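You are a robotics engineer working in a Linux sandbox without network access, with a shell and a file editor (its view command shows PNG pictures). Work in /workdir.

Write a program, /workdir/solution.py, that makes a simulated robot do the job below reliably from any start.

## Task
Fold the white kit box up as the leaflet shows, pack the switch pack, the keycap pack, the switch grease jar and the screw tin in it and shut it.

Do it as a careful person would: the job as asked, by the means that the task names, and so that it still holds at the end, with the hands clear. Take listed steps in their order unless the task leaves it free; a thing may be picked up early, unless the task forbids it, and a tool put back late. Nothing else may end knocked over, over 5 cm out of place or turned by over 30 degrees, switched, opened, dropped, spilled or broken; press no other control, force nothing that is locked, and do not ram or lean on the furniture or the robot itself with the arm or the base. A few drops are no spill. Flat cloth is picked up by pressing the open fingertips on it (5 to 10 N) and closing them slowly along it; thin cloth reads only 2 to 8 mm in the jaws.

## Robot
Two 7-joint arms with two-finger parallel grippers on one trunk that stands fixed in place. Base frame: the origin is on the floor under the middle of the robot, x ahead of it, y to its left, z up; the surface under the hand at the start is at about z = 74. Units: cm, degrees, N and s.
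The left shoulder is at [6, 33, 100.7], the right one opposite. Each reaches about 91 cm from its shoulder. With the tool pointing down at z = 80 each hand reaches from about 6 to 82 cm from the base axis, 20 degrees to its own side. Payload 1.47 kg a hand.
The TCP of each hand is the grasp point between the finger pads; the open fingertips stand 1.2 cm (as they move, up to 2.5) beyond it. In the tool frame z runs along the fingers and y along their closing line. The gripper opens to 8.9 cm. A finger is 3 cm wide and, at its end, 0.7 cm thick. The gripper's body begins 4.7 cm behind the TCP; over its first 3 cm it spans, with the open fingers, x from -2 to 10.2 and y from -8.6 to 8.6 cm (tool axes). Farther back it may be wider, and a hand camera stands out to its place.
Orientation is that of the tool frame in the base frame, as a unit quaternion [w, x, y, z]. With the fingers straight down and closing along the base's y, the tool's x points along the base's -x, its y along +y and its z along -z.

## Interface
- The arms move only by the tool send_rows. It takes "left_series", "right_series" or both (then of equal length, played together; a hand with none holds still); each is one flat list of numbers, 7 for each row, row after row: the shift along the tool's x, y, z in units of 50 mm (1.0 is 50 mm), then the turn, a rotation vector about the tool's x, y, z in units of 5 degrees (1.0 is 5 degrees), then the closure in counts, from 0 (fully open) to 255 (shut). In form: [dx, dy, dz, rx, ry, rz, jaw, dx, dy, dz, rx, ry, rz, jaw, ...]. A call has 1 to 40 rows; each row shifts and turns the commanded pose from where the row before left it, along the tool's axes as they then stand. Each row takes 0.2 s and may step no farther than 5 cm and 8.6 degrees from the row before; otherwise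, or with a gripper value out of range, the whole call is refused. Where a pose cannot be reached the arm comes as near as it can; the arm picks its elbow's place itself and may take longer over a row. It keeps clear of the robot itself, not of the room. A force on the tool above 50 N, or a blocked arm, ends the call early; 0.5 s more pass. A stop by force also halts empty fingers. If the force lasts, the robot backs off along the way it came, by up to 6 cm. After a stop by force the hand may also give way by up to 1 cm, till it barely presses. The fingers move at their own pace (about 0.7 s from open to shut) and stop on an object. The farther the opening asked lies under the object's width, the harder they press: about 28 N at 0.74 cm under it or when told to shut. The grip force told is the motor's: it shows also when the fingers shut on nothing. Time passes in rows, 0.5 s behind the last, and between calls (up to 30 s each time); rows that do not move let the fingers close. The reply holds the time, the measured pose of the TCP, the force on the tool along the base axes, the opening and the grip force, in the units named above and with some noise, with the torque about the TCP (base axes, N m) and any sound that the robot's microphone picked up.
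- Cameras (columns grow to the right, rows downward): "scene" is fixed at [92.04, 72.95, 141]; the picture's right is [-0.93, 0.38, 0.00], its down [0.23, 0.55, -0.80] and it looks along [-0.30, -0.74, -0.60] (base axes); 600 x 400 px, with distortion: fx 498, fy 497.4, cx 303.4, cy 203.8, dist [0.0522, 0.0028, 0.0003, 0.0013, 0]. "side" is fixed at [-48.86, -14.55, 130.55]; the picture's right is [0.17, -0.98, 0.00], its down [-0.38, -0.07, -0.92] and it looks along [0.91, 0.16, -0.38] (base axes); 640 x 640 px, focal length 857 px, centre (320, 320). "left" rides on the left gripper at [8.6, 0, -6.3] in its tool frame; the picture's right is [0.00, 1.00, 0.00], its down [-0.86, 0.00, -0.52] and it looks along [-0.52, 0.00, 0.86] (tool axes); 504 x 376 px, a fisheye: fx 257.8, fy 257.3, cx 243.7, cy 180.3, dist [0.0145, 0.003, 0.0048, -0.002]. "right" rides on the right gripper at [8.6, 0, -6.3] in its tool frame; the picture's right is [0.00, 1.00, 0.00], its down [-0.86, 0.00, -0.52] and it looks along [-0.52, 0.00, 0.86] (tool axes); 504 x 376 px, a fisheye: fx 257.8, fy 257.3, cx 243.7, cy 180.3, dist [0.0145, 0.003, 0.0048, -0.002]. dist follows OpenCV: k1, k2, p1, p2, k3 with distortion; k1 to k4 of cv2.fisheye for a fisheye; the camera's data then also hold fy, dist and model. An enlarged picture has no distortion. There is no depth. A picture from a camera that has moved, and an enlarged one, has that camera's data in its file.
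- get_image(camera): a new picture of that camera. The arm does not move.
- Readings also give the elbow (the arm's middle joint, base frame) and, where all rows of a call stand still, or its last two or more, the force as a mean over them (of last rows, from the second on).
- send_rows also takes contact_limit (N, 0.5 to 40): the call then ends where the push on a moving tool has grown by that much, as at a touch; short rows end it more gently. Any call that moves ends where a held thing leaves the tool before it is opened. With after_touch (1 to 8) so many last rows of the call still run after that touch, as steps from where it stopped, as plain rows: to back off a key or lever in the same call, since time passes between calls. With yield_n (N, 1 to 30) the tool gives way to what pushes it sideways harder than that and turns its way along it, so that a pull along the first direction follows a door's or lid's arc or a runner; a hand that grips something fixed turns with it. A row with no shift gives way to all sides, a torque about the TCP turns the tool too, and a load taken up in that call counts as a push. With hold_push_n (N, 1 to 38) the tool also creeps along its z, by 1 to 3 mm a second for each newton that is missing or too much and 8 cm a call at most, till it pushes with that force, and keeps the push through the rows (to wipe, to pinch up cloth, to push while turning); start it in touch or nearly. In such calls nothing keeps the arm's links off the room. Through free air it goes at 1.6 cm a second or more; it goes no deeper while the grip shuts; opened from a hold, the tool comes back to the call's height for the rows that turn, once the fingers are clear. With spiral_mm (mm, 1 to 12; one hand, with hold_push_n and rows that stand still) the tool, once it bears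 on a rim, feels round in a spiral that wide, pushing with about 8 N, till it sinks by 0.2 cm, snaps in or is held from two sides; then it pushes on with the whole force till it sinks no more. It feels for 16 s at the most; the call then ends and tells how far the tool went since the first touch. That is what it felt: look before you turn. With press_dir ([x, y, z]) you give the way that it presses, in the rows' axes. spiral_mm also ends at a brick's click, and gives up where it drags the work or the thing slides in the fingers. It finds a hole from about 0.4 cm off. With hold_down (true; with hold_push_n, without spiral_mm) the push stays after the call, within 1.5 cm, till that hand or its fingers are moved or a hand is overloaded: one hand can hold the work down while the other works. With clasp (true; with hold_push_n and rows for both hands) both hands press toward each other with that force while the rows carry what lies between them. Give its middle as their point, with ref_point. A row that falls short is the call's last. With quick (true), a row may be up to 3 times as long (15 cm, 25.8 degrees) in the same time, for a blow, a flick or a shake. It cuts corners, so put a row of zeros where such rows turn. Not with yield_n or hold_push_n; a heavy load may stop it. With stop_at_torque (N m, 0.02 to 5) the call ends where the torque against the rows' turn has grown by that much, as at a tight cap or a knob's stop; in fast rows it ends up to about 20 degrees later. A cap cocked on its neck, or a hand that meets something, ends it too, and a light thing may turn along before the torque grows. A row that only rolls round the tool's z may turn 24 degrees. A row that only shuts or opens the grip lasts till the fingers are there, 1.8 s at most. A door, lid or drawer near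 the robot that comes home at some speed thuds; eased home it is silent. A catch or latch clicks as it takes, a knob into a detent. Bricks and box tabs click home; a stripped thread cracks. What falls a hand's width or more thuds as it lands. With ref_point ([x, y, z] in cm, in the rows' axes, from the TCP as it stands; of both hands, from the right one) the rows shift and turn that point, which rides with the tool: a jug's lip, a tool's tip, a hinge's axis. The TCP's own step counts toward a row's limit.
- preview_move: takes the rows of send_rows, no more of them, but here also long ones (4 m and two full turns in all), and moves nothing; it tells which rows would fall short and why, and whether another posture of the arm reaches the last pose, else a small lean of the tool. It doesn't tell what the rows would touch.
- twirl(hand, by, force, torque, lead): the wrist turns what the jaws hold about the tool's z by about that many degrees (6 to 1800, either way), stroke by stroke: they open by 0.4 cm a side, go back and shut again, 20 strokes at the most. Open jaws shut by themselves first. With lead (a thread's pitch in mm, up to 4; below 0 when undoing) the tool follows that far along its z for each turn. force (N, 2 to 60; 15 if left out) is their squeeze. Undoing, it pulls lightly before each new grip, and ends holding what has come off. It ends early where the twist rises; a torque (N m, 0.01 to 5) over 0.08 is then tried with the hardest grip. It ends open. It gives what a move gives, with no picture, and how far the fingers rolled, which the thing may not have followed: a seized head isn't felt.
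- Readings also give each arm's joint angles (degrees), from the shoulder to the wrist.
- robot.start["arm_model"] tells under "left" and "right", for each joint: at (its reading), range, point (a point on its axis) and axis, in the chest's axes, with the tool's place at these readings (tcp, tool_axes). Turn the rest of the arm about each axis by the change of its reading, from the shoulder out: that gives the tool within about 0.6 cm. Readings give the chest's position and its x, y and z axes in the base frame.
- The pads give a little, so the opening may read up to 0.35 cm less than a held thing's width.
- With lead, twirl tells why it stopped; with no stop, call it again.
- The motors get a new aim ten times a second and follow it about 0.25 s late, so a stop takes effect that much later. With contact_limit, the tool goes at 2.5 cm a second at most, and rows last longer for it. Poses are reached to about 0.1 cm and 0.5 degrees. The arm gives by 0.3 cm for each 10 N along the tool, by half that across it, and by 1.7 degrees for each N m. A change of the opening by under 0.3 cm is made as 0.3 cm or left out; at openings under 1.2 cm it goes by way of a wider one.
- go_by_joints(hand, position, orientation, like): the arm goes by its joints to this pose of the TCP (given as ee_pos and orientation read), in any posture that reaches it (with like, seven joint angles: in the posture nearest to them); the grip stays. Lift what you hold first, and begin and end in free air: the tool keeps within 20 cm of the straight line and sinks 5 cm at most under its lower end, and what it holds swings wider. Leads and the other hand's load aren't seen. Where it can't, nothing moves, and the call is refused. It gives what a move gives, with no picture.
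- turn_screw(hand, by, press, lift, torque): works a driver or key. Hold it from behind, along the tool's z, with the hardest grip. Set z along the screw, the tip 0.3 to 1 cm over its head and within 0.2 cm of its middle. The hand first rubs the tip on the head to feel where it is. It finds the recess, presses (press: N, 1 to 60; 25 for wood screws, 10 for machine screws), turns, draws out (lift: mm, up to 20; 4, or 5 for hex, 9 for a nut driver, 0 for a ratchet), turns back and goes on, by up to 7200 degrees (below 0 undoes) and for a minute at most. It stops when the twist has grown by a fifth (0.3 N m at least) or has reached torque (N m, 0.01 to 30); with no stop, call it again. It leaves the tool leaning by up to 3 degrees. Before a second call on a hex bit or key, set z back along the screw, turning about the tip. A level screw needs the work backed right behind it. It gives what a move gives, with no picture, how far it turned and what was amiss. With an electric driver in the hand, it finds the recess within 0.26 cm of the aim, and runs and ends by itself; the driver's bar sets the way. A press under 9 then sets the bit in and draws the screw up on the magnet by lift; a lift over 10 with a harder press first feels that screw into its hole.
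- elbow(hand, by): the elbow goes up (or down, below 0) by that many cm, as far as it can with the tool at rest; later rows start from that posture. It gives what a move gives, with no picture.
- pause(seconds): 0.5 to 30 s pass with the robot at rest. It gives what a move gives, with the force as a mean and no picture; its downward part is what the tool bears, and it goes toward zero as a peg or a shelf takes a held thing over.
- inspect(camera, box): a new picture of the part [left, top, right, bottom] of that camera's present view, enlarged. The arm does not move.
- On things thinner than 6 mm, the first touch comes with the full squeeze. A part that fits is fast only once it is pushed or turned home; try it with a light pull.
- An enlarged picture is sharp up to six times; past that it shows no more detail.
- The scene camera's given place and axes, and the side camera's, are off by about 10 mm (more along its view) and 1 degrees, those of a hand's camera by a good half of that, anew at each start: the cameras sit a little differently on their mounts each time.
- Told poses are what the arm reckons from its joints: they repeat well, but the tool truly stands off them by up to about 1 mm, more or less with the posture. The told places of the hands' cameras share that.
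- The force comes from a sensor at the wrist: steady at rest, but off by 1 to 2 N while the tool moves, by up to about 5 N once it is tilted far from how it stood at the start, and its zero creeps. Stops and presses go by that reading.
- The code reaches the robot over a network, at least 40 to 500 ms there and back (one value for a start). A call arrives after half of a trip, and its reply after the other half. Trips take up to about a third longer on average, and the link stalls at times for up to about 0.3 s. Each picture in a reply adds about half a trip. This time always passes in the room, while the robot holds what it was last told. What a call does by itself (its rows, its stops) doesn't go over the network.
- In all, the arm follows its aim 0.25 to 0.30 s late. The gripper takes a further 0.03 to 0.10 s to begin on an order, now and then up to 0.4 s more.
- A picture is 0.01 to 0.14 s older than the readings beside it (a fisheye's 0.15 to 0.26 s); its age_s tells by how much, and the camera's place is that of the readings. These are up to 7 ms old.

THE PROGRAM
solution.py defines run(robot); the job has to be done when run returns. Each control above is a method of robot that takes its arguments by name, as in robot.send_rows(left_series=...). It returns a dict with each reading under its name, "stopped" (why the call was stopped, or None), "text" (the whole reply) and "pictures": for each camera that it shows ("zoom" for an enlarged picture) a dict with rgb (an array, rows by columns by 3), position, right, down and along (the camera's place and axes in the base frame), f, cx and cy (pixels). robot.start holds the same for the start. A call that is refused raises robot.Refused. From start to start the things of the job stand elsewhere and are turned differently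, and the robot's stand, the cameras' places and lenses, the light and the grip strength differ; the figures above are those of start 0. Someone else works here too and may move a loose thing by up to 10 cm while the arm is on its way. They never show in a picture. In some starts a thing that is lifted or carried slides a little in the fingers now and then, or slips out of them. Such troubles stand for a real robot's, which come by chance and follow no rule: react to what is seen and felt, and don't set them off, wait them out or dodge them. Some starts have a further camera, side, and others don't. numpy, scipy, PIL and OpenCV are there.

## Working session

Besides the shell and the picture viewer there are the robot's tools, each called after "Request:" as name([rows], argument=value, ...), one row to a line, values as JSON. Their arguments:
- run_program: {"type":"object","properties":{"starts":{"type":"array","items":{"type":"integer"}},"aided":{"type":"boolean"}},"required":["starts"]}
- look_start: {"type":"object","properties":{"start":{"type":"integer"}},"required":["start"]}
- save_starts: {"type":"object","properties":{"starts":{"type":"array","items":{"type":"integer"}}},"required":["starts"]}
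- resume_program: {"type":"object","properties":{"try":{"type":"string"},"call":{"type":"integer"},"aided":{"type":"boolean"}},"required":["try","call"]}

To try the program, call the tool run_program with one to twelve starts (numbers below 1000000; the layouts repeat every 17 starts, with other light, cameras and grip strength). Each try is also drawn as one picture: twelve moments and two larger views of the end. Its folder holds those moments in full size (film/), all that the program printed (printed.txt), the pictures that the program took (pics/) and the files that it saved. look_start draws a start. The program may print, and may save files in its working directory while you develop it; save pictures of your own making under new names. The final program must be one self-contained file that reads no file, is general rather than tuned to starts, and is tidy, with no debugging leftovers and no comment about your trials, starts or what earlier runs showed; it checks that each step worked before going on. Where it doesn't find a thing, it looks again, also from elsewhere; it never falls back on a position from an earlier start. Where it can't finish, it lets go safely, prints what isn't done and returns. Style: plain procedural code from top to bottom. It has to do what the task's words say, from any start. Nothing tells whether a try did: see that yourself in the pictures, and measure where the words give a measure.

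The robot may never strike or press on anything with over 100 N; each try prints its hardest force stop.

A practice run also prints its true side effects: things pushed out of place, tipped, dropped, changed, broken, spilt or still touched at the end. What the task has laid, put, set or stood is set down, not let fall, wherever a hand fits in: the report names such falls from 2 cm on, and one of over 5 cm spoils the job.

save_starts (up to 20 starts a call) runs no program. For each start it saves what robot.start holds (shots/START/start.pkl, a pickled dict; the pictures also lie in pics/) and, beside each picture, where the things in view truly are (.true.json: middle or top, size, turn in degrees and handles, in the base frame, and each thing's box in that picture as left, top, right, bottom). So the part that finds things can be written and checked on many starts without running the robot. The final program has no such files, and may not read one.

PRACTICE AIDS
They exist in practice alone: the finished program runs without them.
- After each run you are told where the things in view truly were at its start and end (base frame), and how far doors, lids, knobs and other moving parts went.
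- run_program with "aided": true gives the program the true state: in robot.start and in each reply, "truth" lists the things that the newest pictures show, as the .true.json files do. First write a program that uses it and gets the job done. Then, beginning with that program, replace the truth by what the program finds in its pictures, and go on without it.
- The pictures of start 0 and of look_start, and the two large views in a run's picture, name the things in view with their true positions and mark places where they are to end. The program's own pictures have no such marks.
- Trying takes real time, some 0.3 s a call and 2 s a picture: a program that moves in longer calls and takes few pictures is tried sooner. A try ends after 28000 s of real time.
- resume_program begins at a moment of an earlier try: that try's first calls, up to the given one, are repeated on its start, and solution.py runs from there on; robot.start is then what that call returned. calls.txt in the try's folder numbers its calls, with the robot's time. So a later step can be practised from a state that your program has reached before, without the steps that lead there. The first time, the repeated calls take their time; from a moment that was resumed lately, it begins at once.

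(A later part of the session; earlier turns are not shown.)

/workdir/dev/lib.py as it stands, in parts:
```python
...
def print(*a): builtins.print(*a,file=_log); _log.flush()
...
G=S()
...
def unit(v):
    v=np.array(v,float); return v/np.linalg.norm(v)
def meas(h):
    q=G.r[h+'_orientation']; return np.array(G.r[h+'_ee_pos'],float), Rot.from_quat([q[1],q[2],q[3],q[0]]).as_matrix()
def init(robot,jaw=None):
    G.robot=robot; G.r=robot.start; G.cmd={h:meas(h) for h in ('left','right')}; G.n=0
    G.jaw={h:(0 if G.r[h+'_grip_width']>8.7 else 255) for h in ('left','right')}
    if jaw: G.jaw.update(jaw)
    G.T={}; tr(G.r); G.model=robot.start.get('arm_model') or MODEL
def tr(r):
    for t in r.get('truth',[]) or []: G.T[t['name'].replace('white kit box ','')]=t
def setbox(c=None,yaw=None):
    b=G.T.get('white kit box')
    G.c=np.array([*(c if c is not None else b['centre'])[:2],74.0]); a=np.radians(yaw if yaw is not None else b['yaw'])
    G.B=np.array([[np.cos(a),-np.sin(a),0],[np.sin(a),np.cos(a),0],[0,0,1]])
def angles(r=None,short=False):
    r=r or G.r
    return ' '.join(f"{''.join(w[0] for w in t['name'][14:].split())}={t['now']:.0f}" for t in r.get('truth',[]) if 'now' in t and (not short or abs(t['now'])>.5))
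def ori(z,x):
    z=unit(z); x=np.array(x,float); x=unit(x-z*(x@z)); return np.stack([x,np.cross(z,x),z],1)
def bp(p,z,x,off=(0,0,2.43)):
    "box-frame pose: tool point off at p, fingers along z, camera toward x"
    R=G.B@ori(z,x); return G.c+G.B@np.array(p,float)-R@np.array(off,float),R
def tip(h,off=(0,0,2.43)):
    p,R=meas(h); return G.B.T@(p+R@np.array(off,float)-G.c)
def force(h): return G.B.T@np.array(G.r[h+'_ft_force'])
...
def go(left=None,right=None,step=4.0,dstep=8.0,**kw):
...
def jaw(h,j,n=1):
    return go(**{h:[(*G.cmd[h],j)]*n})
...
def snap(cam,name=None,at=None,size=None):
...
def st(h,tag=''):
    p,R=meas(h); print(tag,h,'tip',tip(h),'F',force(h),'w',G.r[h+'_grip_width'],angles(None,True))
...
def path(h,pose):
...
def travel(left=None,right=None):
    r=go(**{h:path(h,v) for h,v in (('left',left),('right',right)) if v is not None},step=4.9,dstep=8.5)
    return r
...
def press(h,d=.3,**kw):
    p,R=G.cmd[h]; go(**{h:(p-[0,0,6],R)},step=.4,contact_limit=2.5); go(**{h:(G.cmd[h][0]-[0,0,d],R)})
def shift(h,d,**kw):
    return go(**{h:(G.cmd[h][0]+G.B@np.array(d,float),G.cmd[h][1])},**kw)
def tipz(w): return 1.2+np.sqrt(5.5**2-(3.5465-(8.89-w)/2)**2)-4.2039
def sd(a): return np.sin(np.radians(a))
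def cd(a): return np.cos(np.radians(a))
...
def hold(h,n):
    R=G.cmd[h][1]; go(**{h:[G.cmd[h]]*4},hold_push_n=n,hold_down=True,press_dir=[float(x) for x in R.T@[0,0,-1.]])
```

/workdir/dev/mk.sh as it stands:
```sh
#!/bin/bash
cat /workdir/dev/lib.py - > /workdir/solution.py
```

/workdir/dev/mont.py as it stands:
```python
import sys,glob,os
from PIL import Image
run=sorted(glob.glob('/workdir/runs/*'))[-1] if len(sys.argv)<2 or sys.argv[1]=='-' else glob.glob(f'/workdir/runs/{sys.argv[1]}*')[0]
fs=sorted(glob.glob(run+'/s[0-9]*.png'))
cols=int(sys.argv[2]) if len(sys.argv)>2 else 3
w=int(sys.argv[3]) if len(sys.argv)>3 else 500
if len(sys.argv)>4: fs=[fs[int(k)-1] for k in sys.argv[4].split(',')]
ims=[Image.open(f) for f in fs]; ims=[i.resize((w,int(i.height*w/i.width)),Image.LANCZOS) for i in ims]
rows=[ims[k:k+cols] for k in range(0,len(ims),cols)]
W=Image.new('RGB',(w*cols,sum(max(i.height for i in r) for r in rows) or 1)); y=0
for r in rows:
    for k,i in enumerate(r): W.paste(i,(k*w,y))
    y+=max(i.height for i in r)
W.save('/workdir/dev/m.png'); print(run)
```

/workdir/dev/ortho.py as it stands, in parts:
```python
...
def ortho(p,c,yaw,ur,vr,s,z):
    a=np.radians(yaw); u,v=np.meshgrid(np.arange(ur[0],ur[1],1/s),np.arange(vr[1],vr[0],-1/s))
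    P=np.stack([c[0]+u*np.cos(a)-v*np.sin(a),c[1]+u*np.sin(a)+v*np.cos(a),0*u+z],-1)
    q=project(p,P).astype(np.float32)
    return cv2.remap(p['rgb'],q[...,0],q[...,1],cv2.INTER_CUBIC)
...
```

View /workdir/dev/m.png

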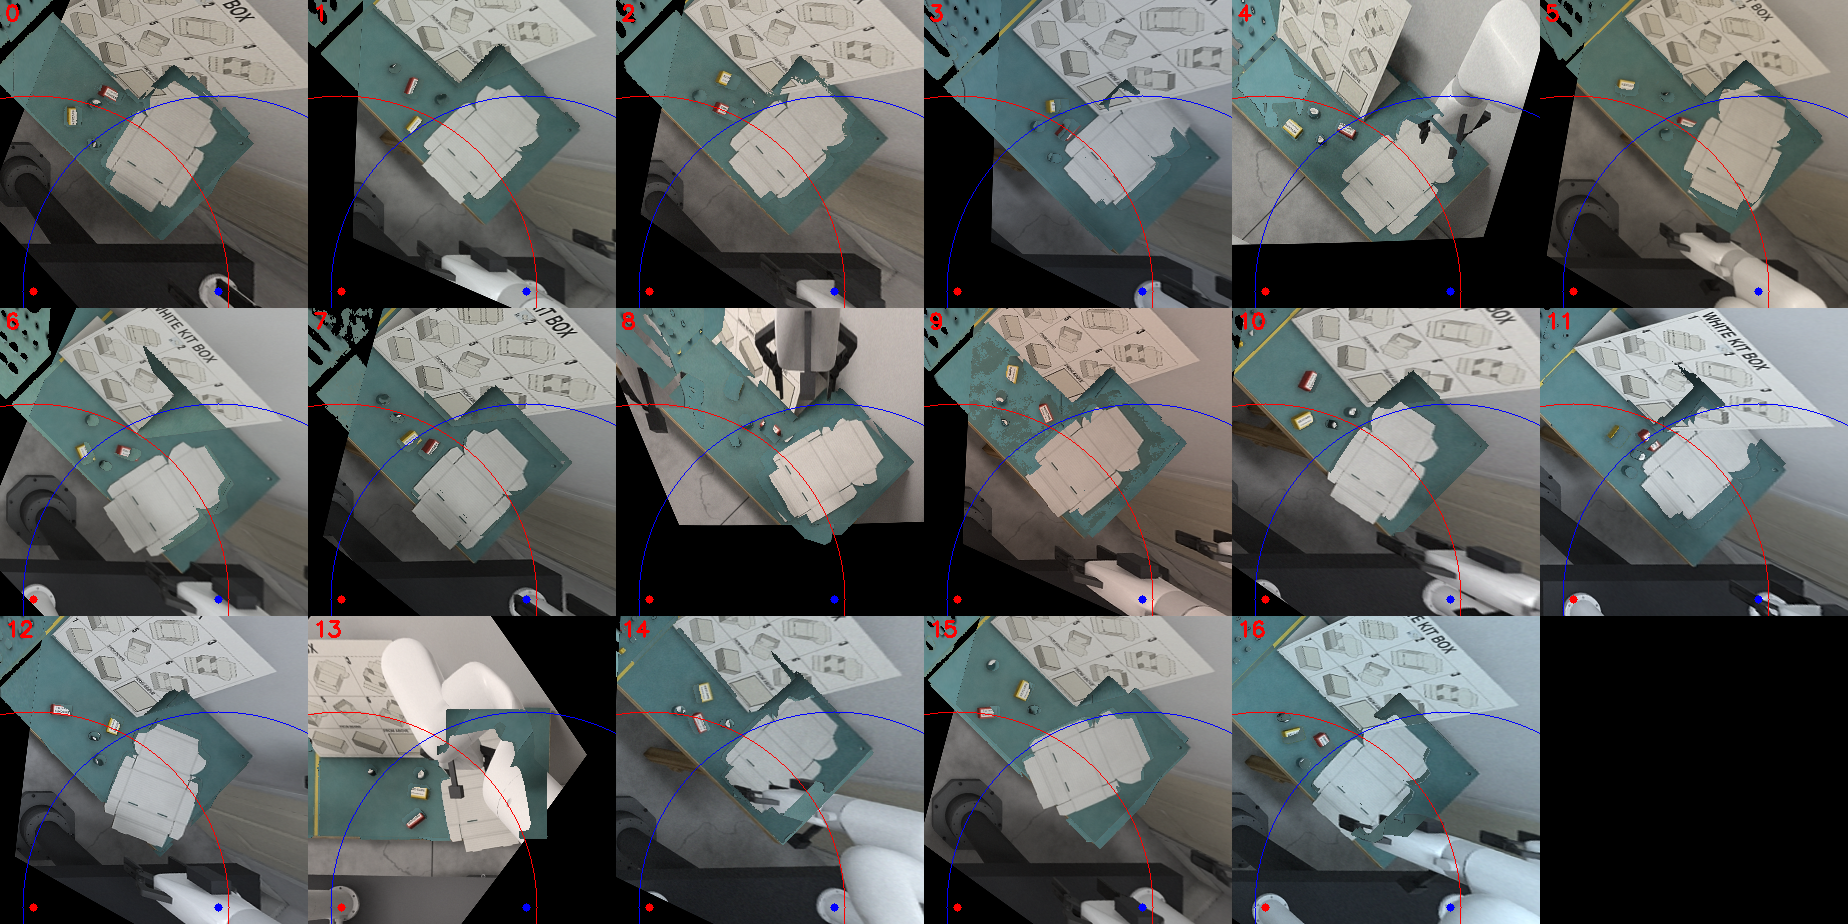

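```bash
cd /workdir; cat > dev/tab.py <<'E'
import sys; sys.path.insert(0,'dev')
from ortho import *
out={}
for i in range(17):
    s=pickle.load(open(f'shots/{i}/start.pkl','rb'))
    b=json.load(open(f'shots/{i}/pics/000_right.true.json'))['things'][0]
    pts=[]
    for c in ('right','left'):
        p=s['pictures'][c]; f=cv2.GaussianBlur(p['rgb'],(0,0),1).astype(float)
        m=((f[...,1]>1.2*f[...,0]+4)&(f[...,1]>30)).astype(np.uint8); m=cv2.morphologyEx(m,cv2.MORPH_OPEN,np.ones((3,3)))
        q=dict(p); q['rgb']=m*255
        o=ortho(q,[0,0],0,(10,100),(-60,40),5,74.)>128
        e=o&~(cv2.erode(o.astype(np.uint8),np.ones((3,3)))>0); y,x=np.nonzero(e); pts.append(np.c_[10+x/5,40-y/5])
    P=np.vstack(pts); best=(0,)
    P=P[np.linalg.norm(P-b['centre'][:2],axis=1)<45]
    for t in np.arange(b['yaw']-30,b['yaw']+30,.5):
        a=np.radians(t); u=P@[np.cos(a),np.sin(a)]; v=P@[-np.sin(a),np.cos(a)]
        u0=np.percentile(u,99); v0=np.percentile(v,1); n=(abs(u-u0)<.4).sum()+(abs(v-v0)<.4).sum()
        if n>best[0]: best=(n,t,u0,v0)
    n,t,u0,v0=best; a=np.radians(t); U=np.array([np.cos(a),np.sin(a)]); V=np.array([-np.sin(a),np.cos(a)])
    C=u0*U+v0*V; d=np.array(b['centre'][:2])-C
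    T={}
    for f in glob.glob(f'shots/{i}/pics/*.true.json'):
        for k in json.load(open(f))['things']: T[k['name']]=k
    it=[np.array(T[n]['centre'][:2])-C for n in ['switch pack','keycap pack','switch grease jar','screw tin']]
    c=C-19*U+10*V
    print(i,t,C.round(1),'box lat %.1f depth %.1f dyaw %.0f'%(-d@U,d@V,b['yaw']-t),'items',[(round(-k@U),round(k@V)) for k in it],'L->base %.0f lid %.0f'%(np.linalg.norm(c-[6,33]),np.linalg.norm(c+16*V-[6,33])),'R->base %.0f'%np.linalg.norm(c-[6,-33]))
    out[i]=(t,C.tolist())
json.dump(out,open('dev/tables.json','w'))
E
python3 dev/tab.py
```

```text
0 -134.5 [ 23.4 -12.3] box lat 22.3 depth 19.3 dyaw 12 items [(50, 24), (53, 10), (41, 8), (51, 18)] L->base 54 lid 70 R->base 47
1 -135.5 [ 31.6 -18.1] box lat 21.3 depth 14.9 dyaw 0 items [(53, 15), (43, 6), (62, 15), (43, 20)] L->base 64 lid 80 R->base 51
2 -134.5 [ 28.4 -15.4] box lat 22.8 depth 18.0 dyaw -4 items [(47, 14), (54, 22), (44, 21), (57, 11)] L->base 60 lid 76 R->base 49
3 -135.0 [ 20.1 -21.1] box lat 24.9 depth 24.3 dyaw -2 items [(44, 18), (52, 22), (40, 8), (52, 12)] L->base 59 lid 75 R->base 39
4 -135.5 [ 18.4 -10.7] box lat 18.4 depth 18.7 dyaw -2 items [(42, 20), (56, 7), (46, 11), (55, 16)] L->base 50 lid 66 R->base 44
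5 -135.0 [ 28.3 -22.3] box lat 17.7 depth 18.5 dyaw 19 items [(39, 16), (63, 11), (51, 18), (42, 9)] L->base 65 lid 81 R->base 46
6 -133.5 [ 17.7 -19.4] box lat 23.7 depth 10.0 dyaw -12 items [(44, 16), (55, 5), (47, 7), (61, 15)] L->base 56 lid 71 R->base 38
7 -135.5 [ 21.2 -15. ] box lat 19.6 depth 12.8 dyaw -0 items [(40, 16), (48, 13), (56, 16), (64, 17)] L->base 55 lid 71 R->base 43
8 -135.5 [ 22.2 -27.8] box lat 20.4 depth 19.3 dyaw -14 items [(41, 21), (60, 22), (47, 9), (49, 16)] L->base 66 lid 82 R->base 38
9 -135.0 [ 27.9 -15.1] box lat 20.8 depth 15.3 dyaw -6 items [(44, 21), (62, 22), (52, 7), (58, 12)] L->base 59 lid 75 R->base 49
10 -135.0 [ 27.9 -13.7] box lat 20.3 depth 12.9 dyaw 11 items [(62, 18), (54, 7), (45, 13), (43, 21)] L->base 59 lid 75 R->base 50
11 -134.5 [20.  -8.2] box lat 23.7 depth 22.7 dyaw -4 items [(44, 21), (53, 14), (44, 14), (42, 8)] L->base 49 lid 65 R->base 47
12 -134.5 [ 23.8 -11.8] box lat 17.0 depth 13.3 dyaw 22 items [(62, 12), (45, 21), (47, 14), (40, 9)] L->base 54 lid 70 R->base 47
13 -89.5 [ 30.5 -40.2] box lat 22.2 depth 12.8 dyaw 10 items [(47, 7), (46, 16), (63, 24), (45, 23)] L->base 64 lid 74 R->base 36
14 -135.0 [ 28.3 -14.3] box lat 22.6 depth 18.6 dyaw 0 items [(52, 10), (58, 19), (45, 17), (60, 8)] L->base 59 lid 75 R->base 50
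15 -135.0 [ 26.1 -16.5] box lat 27.1 depth 14.5 dyaw -22 items [(63, 6), (59, 20), (52, 18), (73, 19)] L->base 59 lid 75 R->base 47
16 -135.5 [21.6 -7.6] box lat 25.1 depth 14.1 dyaw 4 items [(47, 15), (56, 9), (63, 11), (47, 5)] L->base 50 lid 66 R->base 48
```

```bash
cd /workdir; cat >> dev/lib.py <<'E'
UP=np.array([0,0,1.])
def counts(w): return int(np.clip(round((8.89-w)/8.89*255),0,255))
def truebox():
    "box frame from the truth"
    G.r=G.robot.get_image(camera='side'); tr(G.r); r=G.r
    T={t['name'].replace('white kit box ',''):t for t in r['truth']}
    ax=[np.array(t['pivot'][:2]) for n,t in T.items() if n in('right side','left side')]
    b=T['white kit box']; yaw=b['yaw']
    if len(ax)==2:
        d=np.array(T['right side']['pivot'])-np.array(T['left side']['pivot']); yaw=np.degrees(np.arctan2(d[1],d[0]))
    setbox(b['centre'],yaw); G.r=G.robot.pause(seconds=.5); print('box',b['centre'],round(yaw,1),angles(r,True))
def lean(d,deg):
    d=unit([*d,0][:3]); return -d*sd(deg)-UP*cd(deg)
def rebase(h):
    G.cmd[h]=meas(h)
def up(h,d=2):
    rebase(h); shift(h,(0,0,d),step=1); rebase(h)
def hover(h,pose,z=12):
    p,R=G.cmd[h]; zt=74+z
    if p[2]<zt: go(**{h:(np.array([p[0],p[1],zt]),R)})
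    travel(**{h:(np.array([*pose[0][:2],max(zt,pose[0][2])]),pose[1])}); go(**{h:pose},step=3)
def holdat(h,at,d,deg,cam,w=0,n=25):
    if G.jaw[h]!=counts(w): jaw(h,counts(w))
    hover(h,bp((*at,2.2),lean(d,deg),cam,(0,0,tipz(w)))); press(h,.2); hold(h,n); st(h,'hold')
def prise(h,H,e,L,cam,push=14,top=62,w=5,tl=5):
    H=np.array([*H,0.]); e=np.array([*e,0.]); z=lean(e,tl); off=(0,w/2*np.sign(ori(z,cam)[:,1]@e),tipz(w))
    def P(r,k): return bp(H+e*r+UP*k,z,cam,off)
    def s(tag): print('  ',tag,'pad',tip(h,off),'F',force(h),angles(None,True))
    if G.jaw[h]!=counts(w): jaw(h,counts(w))
    hover(h,P(L+.8,1)); go(**{h:P(L+.8,-.25)},step=.3,contact_limit=2); h0=tip(h,off)[2]+.02
    go(**{h:[P(L+.8,h0),P(L-push/16,h0),P(L-push/16,h0)]},step=.3); s('in')
    Le=(tip(h,off)-H)@e
    k=L-push/16-Le
    for a0,a1 in ((0,20),(20,top)):
        go(**{h:[P((Le+k)*cd(b),h0+(Le+k/3)*sd(b)+min(.1,b/60)) for b in np.arange(a0+3,a1+1,3)]},step=.4); s(a1)
    go(**{h:P(L+1.2,L*sd(top)+.8)},step=1.5); s('off')
def overfold(h,H,e,r,cam,a0,a1,tl=25,back=70):
    H=np.array([*H,0.]); e=np.array([*e,0.]); z=lean(e,tl); off=(0,0,2.43-.55)
    def Q(a,r=r): return bp(H+UP*.15+r*(e*cd(a)+UP*sd(a))+(.75-.15)*(e*sd(a)-UP*cd(a)),z,cam,off)
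    p0=bp(H+e*(r+3.2)+UP*.95,z,cam,off)
    go(**{h:[(*bp(H+e*(r+3.2)+UP*5,z,cam,off),255),p0]},step=1.5)
    go(**{h:[Q(a,r+max(0,50-a)/25) for a in np.arange(a0,a1,5)]+[Q(a1)]*2},step=.6); st(h,'over')
    go(**{h:[Q(a) for a in np.arange(a1,back,-8)]+[bp(H+e*(r+.5)+UP*7,z,cam,off)]},step=1.5); st(h,'back')
def ear(h,s,f,a1=135,r=4.0,tl=8,zt=.8):
    z=lean((s,0),tl); cam=(s,0,0); H=np.array([s*10.15,f*5.83,0])
    def Q(a,extra=0):
        d=np.array([-s*sd(a),f*cd(a),0]); n=np.array([s*cd(a),f*sd(a),0])
        c=np.array([s*1.2*np.clip((90-a)/25,-1,1),f*1.0,0])
        return bp(H+r*d+n*(.15+extra)+c+UP*zt,z,cam)
    hover(h,Q(0,2.2),10)
    for a0,a2 in ((0,45),(45,90),(90,a1)):
        go(**{h:[Q(a) for a in np.arange(a0,a2,7)]+[Q(a2)]*2},step=.8); st(h,f'ear{a2}')
    go(**{h:[Q(a) for a in np.arange(a1,60,-10)]},step=1.5); shift(h,(0,0,8),step=2); st(h,'off')
def mark(name):
    G.robot.pause(seconds=.5); print('MARK',name,G.r['time_s'],dict(c=G.c[:2].round(2).tolist(),yaw=round(float(np.degrees(np.arctan2(G.B[1,0],G.B[0,0]))),2),jaw=G.jaw))
E
dev/mk.sh <<'E'
def run(robot):
    init(robot); setbox(yaw=-122.8); D=(0,0,-1)
    C=np.array([23.4,-12.3]); goal=C+18*np.array([.707,.707])+10*np.array([.707,-.707])
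    for k in range(2):
        P=lambda z: bp((0,0,z),D,(1,0,0),(0,0,1.2))
        hover('right',P(1.5)); press('right',.12); st('right','drag')
        zz=G.cmd['right'][0][2]-74-1.2
        setbox(goal,-135); go(right=P(zz),step=.6,dstep=1.5); st('right','dragged'); up('right',4)
        print('goal',goal); truebox()
    mark('placed')
    holdat('right',(4.5,0),(1,0),20,(1,0,0))
    prise('left',(-10.15,0),(-1,0),4.85,(0,-1,0)); overfold('left',(-10.15,0),(-1,0),3.6,(0,-1,0),20,137)
    up('right'); go(right=bp((14,0,14),lean((1,0),20),(1,0,0))); snap('side','left side',(0,0,3),40); truebox()
    holdat('left',(-4.5,0),(-1,0),20,(-1,0,0))
    prise('right',(10.15,0),(1,0),4.85,(0,-1,0)); overfold('right',(10.15,0),(1,0),3.6,(0,-1,0),20,137)
    mark('sides')
    ear('right',1,-1); snap('side','ear',(0,0,3),40); ear('right',1,1); snap('side','ear',(0,0,3),40)
E
```

```text
(no output)
```

Request:
run_program(starts=[0], aided=true)

```text
start 0: the program ran to its end; ended at 169 s after 80 calls; force stops 0; side effects: parts box is still touched; picture: runs/014_start0/film.png
truly, at the start (base frame, cm): white kit box middle [52.8, -9.9, 74.1], turned -123.0 degrees; switch pack middle [75.5, 6.0, 74.9], turned 62.0 degrees; white kit box inside top [53.0, -10.0, 74.3], turned -123.0 degrees; keycap pack middle [67.8, 19.0, 74.8], turned 1.0 degrees; switch grease jar middle [58.3, 11.6, 75.0], turned -107.0 degrees; screw tin middle [72.2, 11.8, 74.8], turned -147.0 degrees; white kit box right side middle [46.0, -20.5, 74.1], turned to 0.0 degrees (shut 90.0, open 0.0); white kit box right front ear middle [38.7, -15.8, 74.1], turned to -0.0 degrees (shut 90.0, open 0.0); white kit box right back ear middle [53.2, -25.1, 74.1], turned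 to 0.0 degrees (shut 90.0, open 0.0); white kit box front wall middle [45.6, -5.3, 74.1], turned to -0.0 degrees (shut 90.0, open 0.0); white kit box wall top middle [43.3, -3.8, 74.1], turned to -0.0 degrees (shut 90.0, open 0.0); white kit box inner wall middle [41.0, -2.4, 74.1], turned to -0.0 degrees (shut 90.0, open 0.0); white kit box back wall middle [60.0, -14.6, 74.1], turned to -0.0 degrees (shut 90.0, open 0.0); white kit box left front ear middle [52.2, 5.3, 74.1], turned to -0.0 degrees (shut 90.0, open 0.0); white kit box right lid wing middle [60.9, -28.7, 74.1], turned to 0.0 degrees (shut 90.0, open 0.0); white kit box lid middle [66.8, -18.9, 74.1], turned to -0.0 degrees (shut 90.0, open 0.0)
truly, at the end (base frame, cm): white kit box middle [53.2, -10.0, 74.1], turned -123.0 degrees; switch pack middle [75.5, 6.0, 74.9], turned 62.0 degrees; white kit box inside top [53.3, -10.1, 74.3], turned -123.0 degrees; keycap pack middle [67.8, 19.0, 74.8], turned 1.0 degrees; switch grease jar middle [58.3, 11.6, 75.0], turned -107.0 degrees; screw tin middle [72.2, 11.8, 74.8], turned -147.0 degrees; white kit box left side middle [60.0, 0.5, 74.4], turned to 5.5 degrees (shut 90.0, open 0.0); white kit box right back ear middle [54.1, -20.7, 77.2], turned to 73.7 degrees (shut 90.0, open 0.0); white kit box back wall middle [60.4, -14.7, 74.1], turned to 0.1 degrees (shut 90.0, open 0.0); white kit box front wall middle [46.0, -5.3, 74.2], turned to 0.0 degrees (shut 90.0, open 0.0); white kit box left back ear middle [67.1, -4.1, 74.4], turned to 0.0 degrees (shut 90.0, open 0.0); white kit box left front ear middle [52.6, 5.3, 74.4], turned to -0.0 degrees (shut 90.0, open 0.0); white kit box right side middle [47.2, -19.2, 76.4], turned to 71.3 degrees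 (shut 90.0, open 0.0); white kit box wall top middle [43.7, -3.8, 74.2], turned to -0.1 degrees (shut 90.0, open 0.0); white kit box right lid wing middle [61.1, -28.8, 74.2], turned to -0.0 degrees (shut 90.0, open 0.0); white kit box right front ear middle [43.0, -13.3, 77.3], turned to 71.3 degrees (shut 90.0, open 0.0)
truly, parts that move: white kit box right side turns from 90 (shut) to 0 (open) degrees: 0 at the start, 0 to 136.5 on the way, 71.3 at the end; white kit box right front ear turns from 90 (shut) to 0 (open) degrees: -0 at the start, -3.6 to 138.2 on the way, 71.3 at the end; white kit box right back ear turns from 90 (shut) to 0 (open) degrees: 0 at the start, -3.6 to 142.5 on the way, 73.7 at the end; white kit box front wall turns from 90 (shut) to 0 (open) degrees: -0 at the start, -0 to -0 on the way, 0 at the end; white kit box wall top turns from 90 (shut) to 0 (open) degrees: -0 at the start, -0.1 to -0 on the way, -0.1 at the end; white kit box inner wall turns from 90 (shut) to 0 (open) degrees: -0 at the start, -0 to -0 on the way, 0 at the end; white kit box back wall turns from 90 (shut) to 0 (open) degrees: -0 at the start, -0 to 0.1 on the way, 0.1 at the end; white kit box left front ear turns from 90 (shut) to 0 (open) degrees: -0 at the start, -0 to -0 on the way, -0 at the end
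```

```bash
cd /workdir; python3 dev/mont.py - 3 500; cat runs/014*/log.txt | cut -c1-170
```

```text
/workdir/runs/014_start0
drag right tip [-0.07 -0.04 -0.93] F [ 0.52 -0.62  2.4 ] w 8.89 
dragged right tip [ 0.04 -0.07 -0.94] F [-1.27  0.99  3.  ] w 8.93 
goal [43.2  -6.64]
box [52.8, -9.9, 74.2] -122.8 
drag right tip [-0.06 -0.02 -0.94] F [-1.12 -0.48  2.3 ] w 8.89 
dragged right tip [-0.03 -0.01 -0.92] F [-0.99  1.41  3.2 ] w 8.93 
goal [43.2  -6.64]
box [52.8, -9.9, 74.2] -122.8 
MARK placed 33.9 {'c': [52.8, -9.9], 'yaw': -122.75, 'jaw': {'left': 0, 'right': 0}}
hold right tip [ 4.49 -0.01  0.72] F [ 7.24 -7.   25.2 ] w 0.0 
   in pad [-14.89   0.     0.24] F [-8.2   0.55  0.1 ] ls=2
   20 pad [-14.6    0.03   1.63] F [-7.81  1.04 -1.  ] ls=19
   62 pad [-11.93   0.     4.23] F [-0.11  0.17  0.1 ] ls=6
   off pad [-16.09   0.04   5.16] F [-0.32  0.5   0.1 ] ls=6
over left tip [-7.61 -0.06  2.58] F [-0.16  0.61  0.  ] w 0.0 ls=5
back left tip [-13.98   0.01   6.47] F [-0.1   0.53  0.  ] w 0.0 ls=5
snap 1 left side ls=5 lbe=0 lfe=-0 rs=0 rbe=0 rfe=0 bw=0 fw=0 llw=-0 wt=-0
box [52.9, -9.9, 74.1] -122.8 ls=5
hold left tip [-4.46  0.24  0.78] F [ -0.59 -10.73  25.6 ] w 0.0 ls=5
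   in pad [14.74 -0.02  0.04] F [15.01 -1.52  4.  ] ls=5
   20 pad [14.51 -0.02  1.38] F [13.1   0.34  0.3 ] rs=16 ls=5
   62 pad [12.17 -0.    4.3 ] F [ 6.77 -0.17  6.6 ] rs=63 ls=5
   off pad [16.14 -0.04  5.11] F [0.62 0.52 0.2 ] rs=28 ls=6
over right tip [ 7.72 -0.03  2.7 ] F [ 5.59 -0.92  2.6 ] w 0.0 rs=136 ls=6 rfe=-4 rbe=-4
back right tip [13.83  0.04  6.51] F [-0.14  0.03  0.4 ] w 0.0 rs=71 ls=6 rfe=-1 rbe=-1
MARK sides 129.4 {'c': [52.9, -9.9], 'yaw': -122.75, 'jaw': {'left': 255, 'right': 255}}
ear45 right tip [ 8.39 -9.87  0.84] F [-0.21 -2.63  2.4 ] w 0.0 rfe=44 ls=6 rs=84
ear90 right tip [ 5.98 -7.02  0.73] F [ 0.81 -1.26  0.6 ] w 0.0 rfe=94 ls=6 rs=91 rbe=-1
ear135 right tip [ 5.79 -4.14  0.87] F [-0.65 -0.66  2.7 ] w 0.0 rfe=138 rs=91 ls=6 rbe=-1
off right tip [ 7.65 -8.63  8.81] F [0.22 0.02 0.2 ] w 0.0 ls=6 rfe=71 rs=71
snap 2 ear ls=6 rfe=71 bw=0 fw=0 lbe=0 lfe=-0 rs=71 wt=-0 iw=0 l=-0
ear45 right tip [8.41 9.82 0.82] F [0.01 2.02 1.7 ] w 0.0 rbe=48 ls=6 rs=84
ear90 right tip [5.95 6.99 0.79] F [0.61 1.46 1.7 ] w 0.0 rbe=101 rs=92 ls=6
ear135 right tip [5.81 4.17 0.87] F [0.45 2.07 2.2 ] w 0.0 rbe=142 rs=92 ls=6 rfe=71
off right tip [7.66 8.63 8.76] F [ 0.11 -0.17  0.2 ] w 0.0 ls=6 rbe=74 rs=71 rfe=71
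snap 3 ear ls=6 rbe=74 bw=0 fw=0 lbe=0 lfe=-0 rs=71 wt=-0 rlw=-0 rfe=71
```

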